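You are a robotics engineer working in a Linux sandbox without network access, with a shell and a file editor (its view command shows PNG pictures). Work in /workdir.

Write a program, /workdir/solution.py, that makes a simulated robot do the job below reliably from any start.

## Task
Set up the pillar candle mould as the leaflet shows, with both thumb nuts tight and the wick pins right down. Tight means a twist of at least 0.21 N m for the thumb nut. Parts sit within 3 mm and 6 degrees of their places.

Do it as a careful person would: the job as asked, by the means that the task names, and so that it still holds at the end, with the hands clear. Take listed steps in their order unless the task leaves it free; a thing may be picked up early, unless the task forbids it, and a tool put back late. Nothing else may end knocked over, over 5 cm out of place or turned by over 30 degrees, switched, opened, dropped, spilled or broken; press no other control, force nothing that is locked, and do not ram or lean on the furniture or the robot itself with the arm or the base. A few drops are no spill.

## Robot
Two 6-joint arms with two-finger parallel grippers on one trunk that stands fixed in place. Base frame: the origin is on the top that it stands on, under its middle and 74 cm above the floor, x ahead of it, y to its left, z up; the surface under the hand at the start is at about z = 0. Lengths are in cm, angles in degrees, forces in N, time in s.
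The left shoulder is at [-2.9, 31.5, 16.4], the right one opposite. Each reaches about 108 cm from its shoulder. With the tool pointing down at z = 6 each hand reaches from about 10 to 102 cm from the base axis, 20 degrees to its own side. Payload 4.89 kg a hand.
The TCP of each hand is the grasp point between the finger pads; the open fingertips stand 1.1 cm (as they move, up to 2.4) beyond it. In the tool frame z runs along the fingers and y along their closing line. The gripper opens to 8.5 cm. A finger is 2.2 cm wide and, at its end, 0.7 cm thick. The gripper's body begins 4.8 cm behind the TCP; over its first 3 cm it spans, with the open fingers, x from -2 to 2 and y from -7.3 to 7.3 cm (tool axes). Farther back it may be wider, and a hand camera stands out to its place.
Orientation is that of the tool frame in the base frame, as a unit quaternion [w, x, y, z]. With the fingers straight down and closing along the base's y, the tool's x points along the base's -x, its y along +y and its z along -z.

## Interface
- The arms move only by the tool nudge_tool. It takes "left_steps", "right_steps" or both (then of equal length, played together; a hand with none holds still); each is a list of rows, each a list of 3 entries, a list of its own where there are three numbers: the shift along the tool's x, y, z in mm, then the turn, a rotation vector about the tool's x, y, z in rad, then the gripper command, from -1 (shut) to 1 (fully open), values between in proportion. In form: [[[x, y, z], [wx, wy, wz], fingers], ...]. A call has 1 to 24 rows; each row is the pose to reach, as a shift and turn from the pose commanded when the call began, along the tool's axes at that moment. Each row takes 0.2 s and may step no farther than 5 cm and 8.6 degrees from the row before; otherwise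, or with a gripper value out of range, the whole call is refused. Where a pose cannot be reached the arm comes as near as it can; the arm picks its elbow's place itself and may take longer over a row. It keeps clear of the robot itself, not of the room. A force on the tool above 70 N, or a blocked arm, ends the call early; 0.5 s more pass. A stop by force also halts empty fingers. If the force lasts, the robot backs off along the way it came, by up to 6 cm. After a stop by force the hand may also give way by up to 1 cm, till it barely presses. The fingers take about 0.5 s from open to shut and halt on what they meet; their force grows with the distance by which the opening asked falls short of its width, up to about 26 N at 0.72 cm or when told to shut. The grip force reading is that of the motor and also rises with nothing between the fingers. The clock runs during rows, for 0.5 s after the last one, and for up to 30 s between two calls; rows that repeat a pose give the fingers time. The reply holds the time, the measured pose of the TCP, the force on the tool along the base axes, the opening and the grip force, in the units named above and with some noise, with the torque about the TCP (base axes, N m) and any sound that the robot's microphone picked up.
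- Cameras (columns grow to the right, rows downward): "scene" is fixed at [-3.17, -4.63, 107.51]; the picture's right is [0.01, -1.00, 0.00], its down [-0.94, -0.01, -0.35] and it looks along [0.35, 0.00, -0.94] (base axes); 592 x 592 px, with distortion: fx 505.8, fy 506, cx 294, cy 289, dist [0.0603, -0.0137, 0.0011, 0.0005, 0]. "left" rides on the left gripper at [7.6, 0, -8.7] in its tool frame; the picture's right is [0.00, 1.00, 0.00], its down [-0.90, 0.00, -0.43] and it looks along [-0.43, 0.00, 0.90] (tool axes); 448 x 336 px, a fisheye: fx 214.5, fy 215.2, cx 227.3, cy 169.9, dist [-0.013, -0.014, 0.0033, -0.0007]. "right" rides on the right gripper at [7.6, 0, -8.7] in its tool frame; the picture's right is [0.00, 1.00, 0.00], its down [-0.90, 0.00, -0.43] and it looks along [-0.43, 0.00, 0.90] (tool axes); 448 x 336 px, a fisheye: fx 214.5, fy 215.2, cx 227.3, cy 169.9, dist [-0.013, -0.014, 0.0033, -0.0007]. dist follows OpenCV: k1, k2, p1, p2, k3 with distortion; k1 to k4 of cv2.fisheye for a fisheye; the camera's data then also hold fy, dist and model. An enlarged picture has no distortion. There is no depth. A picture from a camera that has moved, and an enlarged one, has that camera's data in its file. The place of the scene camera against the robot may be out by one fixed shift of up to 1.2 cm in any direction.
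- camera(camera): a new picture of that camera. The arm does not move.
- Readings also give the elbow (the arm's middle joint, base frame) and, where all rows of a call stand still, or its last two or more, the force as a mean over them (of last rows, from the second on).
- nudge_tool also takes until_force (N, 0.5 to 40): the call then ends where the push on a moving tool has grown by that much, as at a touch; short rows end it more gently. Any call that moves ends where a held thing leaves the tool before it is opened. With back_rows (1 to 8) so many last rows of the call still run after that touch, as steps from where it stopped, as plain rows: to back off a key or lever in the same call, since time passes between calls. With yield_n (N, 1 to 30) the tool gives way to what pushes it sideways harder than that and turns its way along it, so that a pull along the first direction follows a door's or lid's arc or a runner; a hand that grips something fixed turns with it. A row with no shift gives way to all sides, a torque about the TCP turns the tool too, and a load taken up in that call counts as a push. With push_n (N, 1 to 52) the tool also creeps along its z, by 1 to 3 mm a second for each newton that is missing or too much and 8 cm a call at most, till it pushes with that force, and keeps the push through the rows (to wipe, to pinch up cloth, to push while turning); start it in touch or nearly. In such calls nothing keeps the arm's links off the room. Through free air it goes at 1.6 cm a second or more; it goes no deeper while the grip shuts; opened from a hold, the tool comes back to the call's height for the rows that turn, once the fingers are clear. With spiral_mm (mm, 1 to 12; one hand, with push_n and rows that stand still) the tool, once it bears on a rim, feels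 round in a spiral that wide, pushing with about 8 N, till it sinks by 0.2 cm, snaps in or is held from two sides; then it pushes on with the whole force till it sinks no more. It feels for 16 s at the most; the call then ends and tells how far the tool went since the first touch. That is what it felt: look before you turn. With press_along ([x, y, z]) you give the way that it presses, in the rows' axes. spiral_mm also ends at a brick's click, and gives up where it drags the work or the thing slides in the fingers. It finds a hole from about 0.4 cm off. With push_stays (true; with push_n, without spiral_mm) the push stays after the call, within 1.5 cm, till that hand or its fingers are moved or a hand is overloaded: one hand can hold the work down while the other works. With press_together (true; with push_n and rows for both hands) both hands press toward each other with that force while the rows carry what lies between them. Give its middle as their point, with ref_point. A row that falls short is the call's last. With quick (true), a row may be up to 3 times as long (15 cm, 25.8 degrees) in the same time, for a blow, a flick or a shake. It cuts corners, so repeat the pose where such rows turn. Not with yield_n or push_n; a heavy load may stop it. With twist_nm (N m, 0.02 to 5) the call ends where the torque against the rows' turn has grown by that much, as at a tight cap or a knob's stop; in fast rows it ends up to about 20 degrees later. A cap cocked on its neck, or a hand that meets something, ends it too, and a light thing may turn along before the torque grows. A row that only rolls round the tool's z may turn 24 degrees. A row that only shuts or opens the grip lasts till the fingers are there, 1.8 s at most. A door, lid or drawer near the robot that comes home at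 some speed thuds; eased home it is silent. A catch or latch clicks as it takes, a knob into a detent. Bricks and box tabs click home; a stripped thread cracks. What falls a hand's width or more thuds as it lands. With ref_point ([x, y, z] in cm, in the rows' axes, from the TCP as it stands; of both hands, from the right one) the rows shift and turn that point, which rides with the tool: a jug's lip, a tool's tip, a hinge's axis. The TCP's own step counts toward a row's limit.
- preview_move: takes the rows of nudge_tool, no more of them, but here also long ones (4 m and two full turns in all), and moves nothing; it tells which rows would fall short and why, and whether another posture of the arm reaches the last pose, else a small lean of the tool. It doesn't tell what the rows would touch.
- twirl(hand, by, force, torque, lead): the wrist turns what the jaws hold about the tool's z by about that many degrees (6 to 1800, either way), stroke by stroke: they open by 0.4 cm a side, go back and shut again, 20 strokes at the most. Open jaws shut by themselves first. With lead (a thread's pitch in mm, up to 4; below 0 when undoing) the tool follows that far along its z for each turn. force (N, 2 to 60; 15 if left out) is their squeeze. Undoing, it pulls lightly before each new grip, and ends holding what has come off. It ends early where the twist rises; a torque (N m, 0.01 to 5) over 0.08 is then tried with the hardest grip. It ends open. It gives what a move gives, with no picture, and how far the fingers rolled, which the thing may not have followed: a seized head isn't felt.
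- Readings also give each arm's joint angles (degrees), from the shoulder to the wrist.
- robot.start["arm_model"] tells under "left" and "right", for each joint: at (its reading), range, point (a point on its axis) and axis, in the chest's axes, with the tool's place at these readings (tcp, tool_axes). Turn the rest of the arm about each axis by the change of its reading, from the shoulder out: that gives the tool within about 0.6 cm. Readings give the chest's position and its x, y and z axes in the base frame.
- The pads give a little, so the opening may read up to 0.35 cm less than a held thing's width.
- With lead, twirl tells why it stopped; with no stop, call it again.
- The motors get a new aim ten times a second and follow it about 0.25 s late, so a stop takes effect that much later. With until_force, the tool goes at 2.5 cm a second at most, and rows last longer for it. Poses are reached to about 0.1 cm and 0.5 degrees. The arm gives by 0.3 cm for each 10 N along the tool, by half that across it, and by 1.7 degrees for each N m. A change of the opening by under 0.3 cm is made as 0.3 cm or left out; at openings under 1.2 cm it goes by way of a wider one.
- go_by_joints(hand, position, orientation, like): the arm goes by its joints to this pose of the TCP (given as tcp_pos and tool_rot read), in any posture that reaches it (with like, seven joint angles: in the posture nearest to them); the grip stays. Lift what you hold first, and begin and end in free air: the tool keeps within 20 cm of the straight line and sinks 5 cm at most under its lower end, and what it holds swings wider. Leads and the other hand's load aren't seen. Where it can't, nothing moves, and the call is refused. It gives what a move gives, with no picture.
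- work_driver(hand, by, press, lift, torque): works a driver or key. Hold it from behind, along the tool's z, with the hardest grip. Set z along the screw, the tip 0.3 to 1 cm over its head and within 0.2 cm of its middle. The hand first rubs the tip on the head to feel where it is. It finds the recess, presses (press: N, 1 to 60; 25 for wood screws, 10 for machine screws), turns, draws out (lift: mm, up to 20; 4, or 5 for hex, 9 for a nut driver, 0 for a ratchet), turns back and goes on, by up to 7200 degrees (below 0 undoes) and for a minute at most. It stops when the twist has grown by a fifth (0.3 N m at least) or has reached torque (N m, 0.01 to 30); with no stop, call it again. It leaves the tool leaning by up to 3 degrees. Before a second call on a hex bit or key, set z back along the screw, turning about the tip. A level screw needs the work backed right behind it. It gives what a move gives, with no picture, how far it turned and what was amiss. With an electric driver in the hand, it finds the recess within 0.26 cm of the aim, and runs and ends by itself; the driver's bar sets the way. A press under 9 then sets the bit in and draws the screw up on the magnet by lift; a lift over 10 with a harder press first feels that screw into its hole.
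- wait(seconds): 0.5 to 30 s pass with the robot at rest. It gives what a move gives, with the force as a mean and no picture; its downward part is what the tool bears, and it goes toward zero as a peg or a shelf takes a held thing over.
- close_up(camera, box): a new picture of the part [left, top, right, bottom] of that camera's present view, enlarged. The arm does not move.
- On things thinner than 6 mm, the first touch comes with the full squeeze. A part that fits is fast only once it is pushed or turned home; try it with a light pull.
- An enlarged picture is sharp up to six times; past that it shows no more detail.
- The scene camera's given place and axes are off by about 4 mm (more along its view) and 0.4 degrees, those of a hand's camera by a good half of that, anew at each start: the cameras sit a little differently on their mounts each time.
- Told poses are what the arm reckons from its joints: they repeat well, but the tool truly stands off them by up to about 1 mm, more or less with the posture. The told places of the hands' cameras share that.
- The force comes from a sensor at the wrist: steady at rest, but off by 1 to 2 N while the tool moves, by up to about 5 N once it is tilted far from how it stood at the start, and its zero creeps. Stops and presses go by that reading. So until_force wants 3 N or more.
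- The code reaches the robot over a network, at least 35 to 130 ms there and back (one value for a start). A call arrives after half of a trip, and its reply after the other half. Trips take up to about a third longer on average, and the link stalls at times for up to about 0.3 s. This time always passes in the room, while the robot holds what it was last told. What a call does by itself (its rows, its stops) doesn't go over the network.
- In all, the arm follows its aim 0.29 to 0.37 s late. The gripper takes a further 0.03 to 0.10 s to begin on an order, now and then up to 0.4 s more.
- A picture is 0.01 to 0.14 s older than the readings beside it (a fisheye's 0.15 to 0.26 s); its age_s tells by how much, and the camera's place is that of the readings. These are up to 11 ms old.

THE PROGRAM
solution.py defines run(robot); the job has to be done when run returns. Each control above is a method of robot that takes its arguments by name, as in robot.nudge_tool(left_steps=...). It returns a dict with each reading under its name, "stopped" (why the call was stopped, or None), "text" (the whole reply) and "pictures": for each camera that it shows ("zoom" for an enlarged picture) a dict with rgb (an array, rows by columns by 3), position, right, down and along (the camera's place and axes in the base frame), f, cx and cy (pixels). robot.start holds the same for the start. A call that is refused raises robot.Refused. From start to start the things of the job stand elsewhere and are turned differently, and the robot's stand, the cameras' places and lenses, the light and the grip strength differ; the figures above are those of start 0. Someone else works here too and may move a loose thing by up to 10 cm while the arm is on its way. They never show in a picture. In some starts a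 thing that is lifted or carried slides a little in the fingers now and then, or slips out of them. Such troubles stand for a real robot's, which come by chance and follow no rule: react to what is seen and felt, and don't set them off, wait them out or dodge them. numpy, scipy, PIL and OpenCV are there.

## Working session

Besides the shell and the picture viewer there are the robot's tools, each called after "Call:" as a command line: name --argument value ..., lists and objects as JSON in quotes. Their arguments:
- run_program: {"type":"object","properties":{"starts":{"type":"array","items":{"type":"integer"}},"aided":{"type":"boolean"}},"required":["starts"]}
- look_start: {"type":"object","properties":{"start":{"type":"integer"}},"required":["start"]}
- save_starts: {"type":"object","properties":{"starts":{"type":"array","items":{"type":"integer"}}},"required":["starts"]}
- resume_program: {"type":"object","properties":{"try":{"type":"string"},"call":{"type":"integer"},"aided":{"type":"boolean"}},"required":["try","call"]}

Start 0 reads:
t: 0.0
left_tcp_pos: [38.68, -3.19, 33.56]
left_tool_rot: [0.0, -0.001, 1.0, -0.001]
left_contact_force: [0.0, 0.0, 0.0]
left_ft_torque: [0.0, 0.0, 0.0]
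left_finger_gap: 8.52
left_finger_force: 0.0
left_joint angles: [40.2, 6.7, 0.0, 84.5, 91.2, 89.9, 40.3]
left_elbow: [9.29, 38.3, 58.61]
right_tcp_pos: [35.08, -43.8, 30.05]
right_tool_rot: [0.0, 0.0, 1.0, 0.0]
right_contact_force: [0.0, 0.0, 0.0]
right_ft_torque: [0.0, 0.0, 0.0]
right_finger_gap: 8.52
right_finger_force: 0.0
right_joint angles: [-30.9, -33.2, 0.0, 119.9, 86.7, 90.0, -30.9]
right_elbow: [-13.59, -29.41, 51.9]
chest position: [-0.01, -0.0, 16.4]
chest axes: [[1.0, 0.0004, 0.0], [-0.0004, 1.0, 0.0], [0.0, 0.0, 1.0]]
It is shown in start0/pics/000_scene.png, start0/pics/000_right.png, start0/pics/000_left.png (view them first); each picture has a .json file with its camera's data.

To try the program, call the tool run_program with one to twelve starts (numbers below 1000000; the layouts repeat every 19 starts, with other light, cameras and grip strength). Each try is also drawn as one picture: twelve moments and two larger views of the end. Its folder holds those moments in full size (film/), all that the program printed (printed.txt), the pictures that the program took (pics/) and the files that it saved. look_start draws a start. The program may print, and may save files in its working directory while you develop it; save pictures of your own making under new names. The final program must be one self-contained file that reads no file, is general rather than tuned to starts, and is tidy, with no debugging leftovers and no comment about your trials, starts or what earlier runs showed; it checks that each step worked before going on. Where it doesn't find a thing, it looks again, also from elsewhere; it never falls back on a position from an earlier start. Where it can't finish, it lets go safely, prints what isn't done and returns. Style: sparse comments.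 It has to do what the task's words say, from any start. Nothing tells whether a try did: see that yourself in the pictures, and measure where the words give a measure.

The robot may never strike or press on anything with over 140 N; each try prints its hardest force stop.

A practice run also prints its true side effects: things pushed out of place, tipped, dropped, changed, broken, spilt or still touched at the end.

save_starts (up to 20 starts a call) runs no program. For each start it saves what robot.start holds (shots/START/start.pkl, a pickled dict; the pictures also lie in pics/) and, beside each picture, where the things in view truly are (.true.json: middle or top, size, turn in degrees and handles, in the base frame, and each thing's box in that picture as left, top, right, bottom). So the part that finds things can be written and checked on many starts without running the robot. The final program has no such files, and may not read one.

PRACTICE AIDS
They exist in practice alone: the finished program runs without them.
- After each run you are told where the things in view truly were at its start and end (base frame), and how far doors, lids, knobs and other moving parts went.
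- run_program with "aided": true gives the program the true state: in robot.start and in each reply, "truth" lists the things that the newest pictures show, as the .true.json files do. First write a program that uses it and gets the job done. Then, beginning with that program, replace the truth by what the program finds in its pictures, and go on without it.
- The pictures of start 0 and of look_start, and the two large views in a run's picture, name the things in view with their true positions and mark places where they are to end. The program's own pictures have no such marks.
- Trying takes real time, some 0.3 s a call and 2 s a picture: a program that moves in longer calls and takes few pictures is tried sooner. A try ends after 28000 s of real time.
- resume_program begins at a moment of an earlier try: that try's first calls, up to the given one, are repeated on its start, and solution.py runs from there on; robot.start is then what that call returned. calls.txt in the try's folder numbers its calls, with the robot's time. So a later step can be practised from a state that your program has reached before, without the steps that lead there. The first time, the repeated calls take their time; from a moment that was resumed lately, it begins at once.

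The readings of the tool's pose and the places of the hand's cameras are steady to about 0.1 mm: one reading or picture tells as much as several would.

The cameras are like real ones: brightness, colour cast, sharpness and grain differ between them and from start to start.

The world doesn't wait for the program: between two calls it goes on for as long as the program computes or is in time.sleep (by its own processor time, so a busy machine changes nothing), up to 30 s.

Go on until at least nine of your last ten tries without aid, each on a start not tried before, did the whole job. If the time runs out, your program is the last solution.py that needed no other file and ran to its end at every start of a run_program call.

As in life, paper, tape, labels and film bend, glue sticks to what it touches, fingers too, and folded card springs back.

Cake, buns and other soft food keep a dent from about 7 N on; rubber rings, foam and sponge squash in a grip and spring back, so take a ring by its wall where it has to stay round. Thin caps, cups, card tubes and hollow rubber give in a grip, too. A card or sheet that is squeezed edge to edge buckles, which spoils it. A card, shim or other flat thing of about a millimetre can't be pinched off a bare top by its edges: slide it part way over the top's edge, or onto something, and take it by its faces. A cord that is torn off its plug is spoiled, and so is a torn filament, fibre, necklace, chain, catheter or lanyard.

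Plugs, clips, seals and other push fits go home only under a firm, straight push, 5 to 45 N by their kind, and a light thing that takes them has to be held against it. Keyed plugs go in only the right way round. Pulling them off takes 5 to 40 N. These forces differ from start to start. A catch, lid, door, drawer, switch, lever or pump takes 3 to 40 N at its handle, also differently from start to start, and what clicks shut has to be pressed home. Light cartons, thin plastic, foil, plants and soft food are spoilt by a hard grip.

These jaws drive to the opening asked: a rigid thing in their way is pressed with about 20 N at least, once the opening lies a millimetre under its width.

```bash
cd /workdir; ls -laR . | head -50; cat start0/pics/*.json; nproc; free -g
```

```text
.:
total 16
drwxr-xr-x  4 agent agent 4096 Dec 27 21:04 .
drwxr-xr-x 22 root  root  4096 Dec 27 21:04 ..
drwxr-xr-x  2 agent agent 4096 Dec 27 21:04 pics
drwxr-xr-x  3 agent agent 4096 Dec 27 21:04 start0

./pics:
total 8
drwxr-xr-x 2 agent agent 4096 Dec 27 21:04 .
drwxr-xr-x 4 agent agent 4096 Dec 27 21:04 ..

./start0:
total 12
drwxr-xr-x 3 agent agent 4096 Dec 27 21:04 .
drwxr-xr-x 4 agent agent 4096 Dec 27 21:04 ..
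drwxr-xr-x 2 agent agent 4096 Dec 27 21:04 pics

./start0/pics:
total 968
drwxr-xr-x 2 agent agent   4096 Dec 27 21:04 .
drwxr-xr-x 3 agent agent   4096 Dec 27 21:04 ..
-rw-r--r-- 1 agent agent    270 Jan  1  1970 000_left.json
-rw-r--r-- 1 agent agent 243010 Jan  1  1970 000_left.png
-rw-r--r-- 1 agent agent    268 Jan  1  1970 000_right.json
-rw-r--r-- 1 agent agent 219708 Jan  1  1970 000_right.png
-rw-r--r-- 1 agent agent    268 Jan  1  1970 000_scene.json
-rw-r--r-- 1 agent agent 500520 Jan  1  1970 000_scene.png
{"position": [31.07, -3.25, 42.39], "right": [-0.0018, 1.0, -0.0015], "down": [0.9026, 0.0022, 0.4304], "along": [0.4304, -0.0005, -0.9026], "f": 214.5, "cx": 227.3, "cy": 169.9, "fy": 215.2, "dist": [-0.013, -0.014, 0.0033, -0.0007], "model": "fisheye", "age_s": 0.196}{"position": [27.51, -43.74, 38.73], "right": [-0.0011, 1.0, -0.0005], "down": [0.9022, 0.0012, 0.4312], "along": [0.4312, -0.0, -0.9022], "f": 214.5, "cx": 227.3, "cy": 169.9, "fy": 215.2, "dist": [-0.013, -0.014, 0.0033, -0.0007], "model": "fisheye", "age_s": 0.174}{"position": [-3.17, -4.63, 107.51], "right": [0.0064, -1.0, 0.0], "down": [-0.9371, -0.006, -0.349], "along": [0.349, 0.0022, -0.9371], "f": 505.8, "cx": 294.0, "cy": 289.0, "fy": 506.0, "dist": [0.0603, -0.0137, 0.0011, 0.0005, 0], "model": "radial", "age_s": 0.035}2
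               total        used        free      shared  buff/cache   available
Mem:               3           0           3           0           0           3
Swap:              0           0           0
```

View /workdir/start0/pics/000_scene.png

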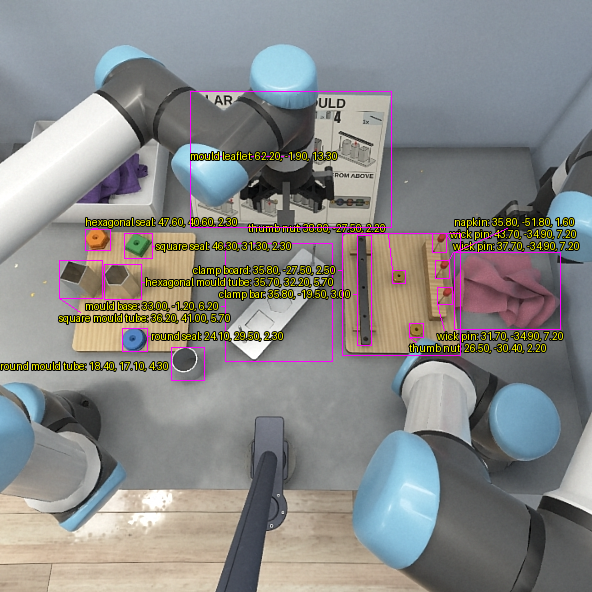

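View /workdir/start0/pics/000_right.png

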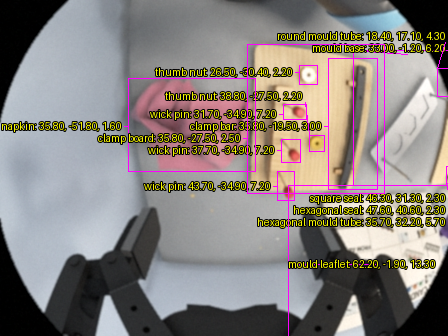

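View /workdir/start0/pics/000_left.png

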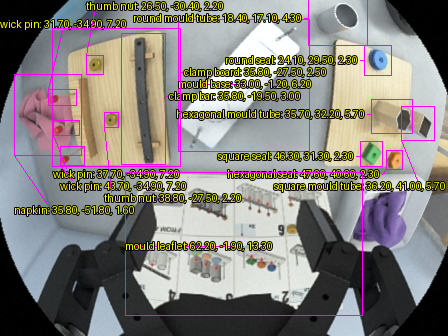

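Call:
save_starts --starts '[0,1,2,3,4,5,6,7,8,9,10,11,12,13,14,15,16,17,18]'

```text
shots/0: start.pkl, pics/000_scene.true.json, pics/000_right.true.json, pics/000_left.true.json
shots/1: start.pkl, pics/000_scene.true.json, pics/000_right.true.json, pics/000_left.true.json
shots/2: start.pkl, pics/000_scene.true.json, pics/000_right.true.json, pics/000_left.true.json
shots/3: start.pkl, pics/000_scene.true.json, pics/000_right.true.json, pics/000_left.true.json
shots/4: start.pkl, pics/000_scene.true.json, pics/000_right.true.json, pics/000_left.true.json
shots/5: start.pkl, pics/000_scene.true.json, pics/000_right.true.json, pics/000_left.true.json
shots/6: start.pkl, pics/000_scene.true.json, pics/000_right.true.json, pics/000_left.true.json
shots/7: start.pkl, pics/000_scene.true.json, pics/000_right.true.json, pics/000_left.true.json
shots/8: start.pkl, pics/000_scene.true.json, pics/000_right.true.json, pics/000_left.true.json
shots/9: start.pkl, pics/000_scene.true.json, pics/000_right.true.json, pics/000_left.true.json
shots/10: start.pkl, pics/000_scene.true.json, pics/000_right.true.json, pics/000_left.true.json
shots/11: start.pkl, pics/000_scene.true.json, pics/000_right.true.json, pics/000_left.true.json
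shots/12: start.pkl, pics/000_scene.true.json, pics/000_right.true.json, pics/000_left.true.json
shots/13: start.pkl, pics/000_scene.true.json, pics/000_right.true.json, pics/000_left.true.json
shots/14: start.pkl, pics/000_scene.true.json, pics/000_right.true.json, pics/000_left.true.json
shots/15: start.pkl, pics/000_scene.true.json, pics/000_right.true.json, pics/000_left.true.json
shots/16: start.pkl, pics/000_scene.true.json, pics/000_right.true.json, pics/000_left.true.json
shots/17: start.pkl, pics/000_scene.true.json, pics/000_right.true.json, pics/000_left.true.json
shots/18: start.pkl, pics/000_scene.true.json, pics/000_right.true.json, pics/000_left.true.json
```

```bash
cd /workdir; ls shots/0 shots/0/pics; python3 -c "
import json
for t in json.load(open('shots/0/pics/000_scene.true.json')): print(t)
" || cat shots/0/pics/000_scene.true.json; python3 -c "
import pickle
d=pickle.load(open('shots/0/start.pkl','rb'))
for k,v in d.items():
    if k=='pictures':
        for c,p in v.items(): print(c,{a:(b.shape if hasattr(b,'shape') else b) for a,b in p.items()})
    else: print(k,v)
"; python3 -V; python3 -c "import cv2,scipy,numpy;print(cv2.__version__,scipy.__version__,numpy.__version__)"; pip list 2>/dev/null
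```

```text
shots/0:
pics
start.pkl

shots/0/pics:
000_left.json
000_left.png
000_left.true.json
000_right.json
000_right.png
000_right.true.json
000_scene.json
000_scene.png
000_scene.true.json
time_s
things
stopped None
text t: 0.0
left_tcp_pos: [38.68, -3.19, 33.56]
left_tool_rot: [0.0, -0.001, 1.0, -0.001]
left_contact_force: [0.0, 0.0, 0.0]
left_ft_torque: [0.0, 0.0, 0.0]
left_finger_gap: 8.52
left_finger_force: 0.0
left_joint angles: [40.2, 6.7, 0.0, 84.5, 91.2, 89.9, 40.3]
left_elbow: [9.29, 38.3, 58.61]
right_tcp_pos: [35.08, -43.8, 30.05]
right_tool_rot: [0.0, 0.0, 1.0, 0.0]
right_contact_force: [0.0, 0.0, 0.0]
right_ft_torque: [0.0, 0.0, 0.0]
right_finger_gap: 8.52
right_finger_force: 0.0
right_joint angles: [-30.9, -33.2, 0.0, 119.9, 86.7, 90.0, -30.9]
right_elbow: [-13.59, -29.41, 51.9]
chest position: [-0.01, -0.0, 16.4]
chest axes: [[1.0, 0.0004, 0.0], [-0.0004, 1.0, 0.0], [0.0, 0.0, 1.0]]
t 0.0
left_tcp_pos [38.68, -3.19, 33.56]
left_tool_rot [0.0, -0.001, 1.0, -0.001]
left_contact_force [0.0, 0.0, 0.0]
left_ft_torque [0.0, 0.0, 0.0]
left_finger_gap 8.52
left_finger_force 0.0
left_joint angles [40.2, 6.7, 0.0, 84.5, 91.2, 89.9, 40.3]
left_elbow [9.29, 38.3, 58.61]
right_tcp_pos [35.08, -43.8, 30.05]
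right_tool_rot [0.0, 0.0, 1.0, 0.0]
right_contact_force [0.0, 0.0, 0.0]
right_ft_torque [0.0, 0.0, 0.0]
right_finger_gap 8.52
right_finger_force 0.0
right_joint angles [-30.9, -33.2, 0.0, 119.9, 86.7, 90.0, -30.9]
right_elbow [-13.59, -29.41, 51.9]
chest position [-0.01, -0.0, 16.4]
chest axes [[1.0, 0.0004, 0.0], [-0.0004, 1.0, 0.0], [0.0, 0.0, 1.0]]
scene {'position': (3,), 'right': (3,), 'down': (3,), 'along': (3,), 'f': 505.8, 'cx': 294.0, 'cy': 289.0, 'fy': 506.0, 'dist': (5,), 'model': 'radial', 'age_s': 0.035, 'rgb': (592, 592, 3)}
right {'position': (3,), 'right': (3,), 'down': (3,), 'along': (3,), 'f': 214.5, 'cx': 227.3, 'cy': 169.9, 'fy': 215.2, 'dist': (4,), 'model': 'fisheye', 'age_s': 0.174, 'rgb': (336, 448, 3)}
left {'position': (3,), 'right': (3,), 'down': (3,), 'along': (3,), 'f': 214.5, 'cx': 227.3, 'cy': 169.9, 'fy': 215.2, 'dist': (4,), 'model': 'fisheye', 'age_s': 0.196, 'rgb': (336, 448, 3)}
arm_model {'left': {'at': [40.23, 6.68, 0.0, 84.54, 91.24, 89.94, 40.28], 'range': [[-170.0, 170.0], [-95.0, 112.0], [0.0, 0.0], [2.0, 164.0], [-66.0, 273.0], [-170.0, 170.0], [-175.0, 175.0]], 'point': [[6.0, 42.0, 0.0], [-2.91, 31.46, 0.0], [-2.91, 31.46, 0.0], [9.32, 38.27, 42.22], [39.24, 12.96, 41.38], [31.04, 3.27, 41.38], [38.67, -3.2, 31.39]], 'axis': [[0.0, 0.0, -1.0], [0.6459, 0.7635, 0.0], [0.0, 0.0, 0.0], [0.6459, 0.7635, 0.0], [-0.6459, -0.7635, 0.0], [0.7635, -0.6459, 0.0004], [0.0004, 0.0011, 1.0]], 'slides': [False, False, False, False, False, False, False], 'tcp': [38.66, -3.22, 17.18], 'tool_axes': [[-1.0, -0.0008, 0.0004], [-0.0008, 1.0, -0.0011], [-0.0004, -0.0011, -1.0]]}, 'right': {'at': [-30.95, -33.24, 0.0, 119.87, 86.67, 90.0, -30.95], 'range': [[-170.0, 170.0], [-95.0, 112.0], [0.0, 0.0], [2.0, 164.0], [-66.0, 273.0], [-170.0, 170.0],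 [-175.0, 175.0]], 'point': [[6.0, -42.0, 0.0], [13.1, -30.16, 0.0], [13.1, -30.16, 0.0], [-13.62, -29.42, 35.55], [19.94, -49.54, 37.85], [26.47, -38.65, 37.85], [35.05, -43.8, 27.86]], 'axis': [[0.0, 0.0, 1.0], [0.5143, 0.8576, 0.0], [0.0, 0.0, 0.0], [0.5143, 0.8576, 0.0], [-0.5143, -0.8576, 0.0], [-0.8576, 0.5143, -0.0006], [0.0005, -0.0004, -1.0]], 'slides': [False, False, False, False, False, False, False], 'tcp': [35.06, -43.8, 13.65], 'tool_axes': [[-1.0, 0.0, -0.0005], [0.0, 1.0, -0.0004], [0.0005, -0.0004, -1.0]]}}
Python 3.13.15
4.12.0 1.16.1 2.3.5
```

```bash
cd /workdir; python3 -c "
import json
d=json.load(open('shots/0/pics/000_scene.true.json'))
for t in d['things']: print(t)
"; python3 -c "
from PIL import Image
ims=[Image.open(f'shots/{i}/pics/000_scene.png') for i in range(19)]
for k in range(4):
    W=Image.new('RGB',(592*3,592*2))
    for j,im in enumerate(ims[k*6:k*6+6]): W.paste(im,((j%3)*592,(j//3)*592))
    W.save(f'/tmp/m{k}.png')
"
```

```text
{'name': 'mould base', 'centre': [33.0, -1.2, 6.2], 'size': [27.0, 9.0, 12.4], 'yaw': 141.0, 'tilt': 0, 'foot_top_z': [0.0, 12.4], 'box': [225, 243, 332, 361]}
{'name': 'round seal', 'centre': [24.1, 29.5, 2.3], 'size': [5.0, 5.0, 1.8], 'yaw': 164.0, 'tilt': 0, 'foot_top_z': [1.4, 3.2], 'box': [122, 328, 147, 351]}
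{'name': 'round mould tube', 'centre': [18.4, 17.1, 4.3], 'size': [5.0, 5.0, 8.5], 'yaw': 43.0, 'tilt': 0, 'foot_top_z': [0.0, 8.5], 'box': [171, 347, 204, 380]}
{'name': 'wick pin', 'centre': [31.7, -34.9, 7.2], 'size': [1.4, 1.4, 11.2], 'yaw': -90.0, 'tilt': 1, 'foot_top_z': [1.6, 12.8], 'box': [437, 287, 452, 304]}
{'name': 'hexagonal seal', 'centre': [47.6, 40.6, 2.3], 'size': [5.3, 4.6, 1.8], 'yaw': 97.0, 'tilt': 0, 'foot_top_z': [1.4, 3.2], 'box': [85, 229, 110, 250]}
{'name': 'hexagonal mould tube', 'centre': [35.7, 32.2, 5.7], 'size': [5.3, 4.6, 8.5], 'yaw': 149.0, 'tilt': 0, 'foot_top_z': [1.4, 9.9], 'box': [104, 264, 141, 299]}
{'name': 'wick pin', 'centre': [37.7, -34.9, 7.2], 'size': [1.4, 1.4, 11.2], 'yaw': -90.0, 'tilt': 1, 'foot_top_z': [1.6, 12.8], 'box': [435, 260, 449, 278]}
{'name': 'square seal', 'centre': [46.3, 31.3, 2.3], 'size': [4.4, 4.4, 1.8], 'yaw': -116.0, 'tilt': 0, 'foot_top_z': [1.4, 3.2], 'box': [124, 233, 152, 258]}
{'name': 'square mould tube', 'centre': [36.2, 41.0, 5.7], 'size': [4.4, 4.4, 8.5], 'yaw': 164.0, 'tilt': 0, 'foot_top_z': [1.4, 9.9], 'box': [59, 260, 102, 298]}
{'name': 'wick pin', 'centre': [43.7, -34.9, 7.2], 'size': [1.4, 1.4, 11.2], 'yaw': -90.0, 'tilt': 1, 'foot_top_z': [1.6, 12.8], 'box': [432, 233, 446, 252]}
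{'name': 'clamp bar', 'centre': [35.8, -19.5, 3.0], 'size': [25.6, 2.0, 0.8], 'yaw': 0.0, 'tilt': 0, 'foot_top_z': [2.6, 3.4], 'box': [357, 235, 371, 345]}
{'name': 'thumb nut', 'centre': [26.5, -30.4, 2.2], 'size': [2.8, 2.8, 1.6], 'yaw': 149.0, 'tilt': 0, 'foot_top_z': [1.4, 3.0], 'box': [409, 323, 423, 337]}
{'name': 'thumb nut', 'centre': [38.8, -27.5, 2.2], 'size': [2.8, 2.8, 1.6], 'yaw': 90.0, 'tilt': 0, 'foot_top_z': [1.4, 3.0], 'box': [392, 270, 405, 283]}
{'name': 'napkin', 'centre': [35.8, -51.8, 1.6], 'corners': [[28.2, -57.3, 0.1], [45.5, -58.1, 0.1], [44.4, -43.9, 0.6], [32.1, -39.5, 0.3]], 'top_z': 5.4, 'own_corners': [[33.5, -56.1, 0.1], [28.0, -50.7, 0.4], [31.8, -40.6, 2.8], [45.5, -58.1, 0.1]], 'lies_open': 0.34, 'box': [454, 252, 560, 329]}
{'name': 'clamp board', 'centre': [35.8, -27.5, 2.5], 'size': [24.0, 28.0, 4.9], 'yaw': -90.0, 'tilt': 0, 'foot_top_z': [0.0, 4.9], 'box': [342, 233, 460, 355]}
{'name': 'mould leaflet', 'centre': [62.2, -1.9, 13.3], 'size': [42.0, 19.3, 26.5], 'yaw': -91.0, 'tilt': 0, 'foot_top_z': [0.0, 26.5], 'box': [190, 91, 391, 227]}
```

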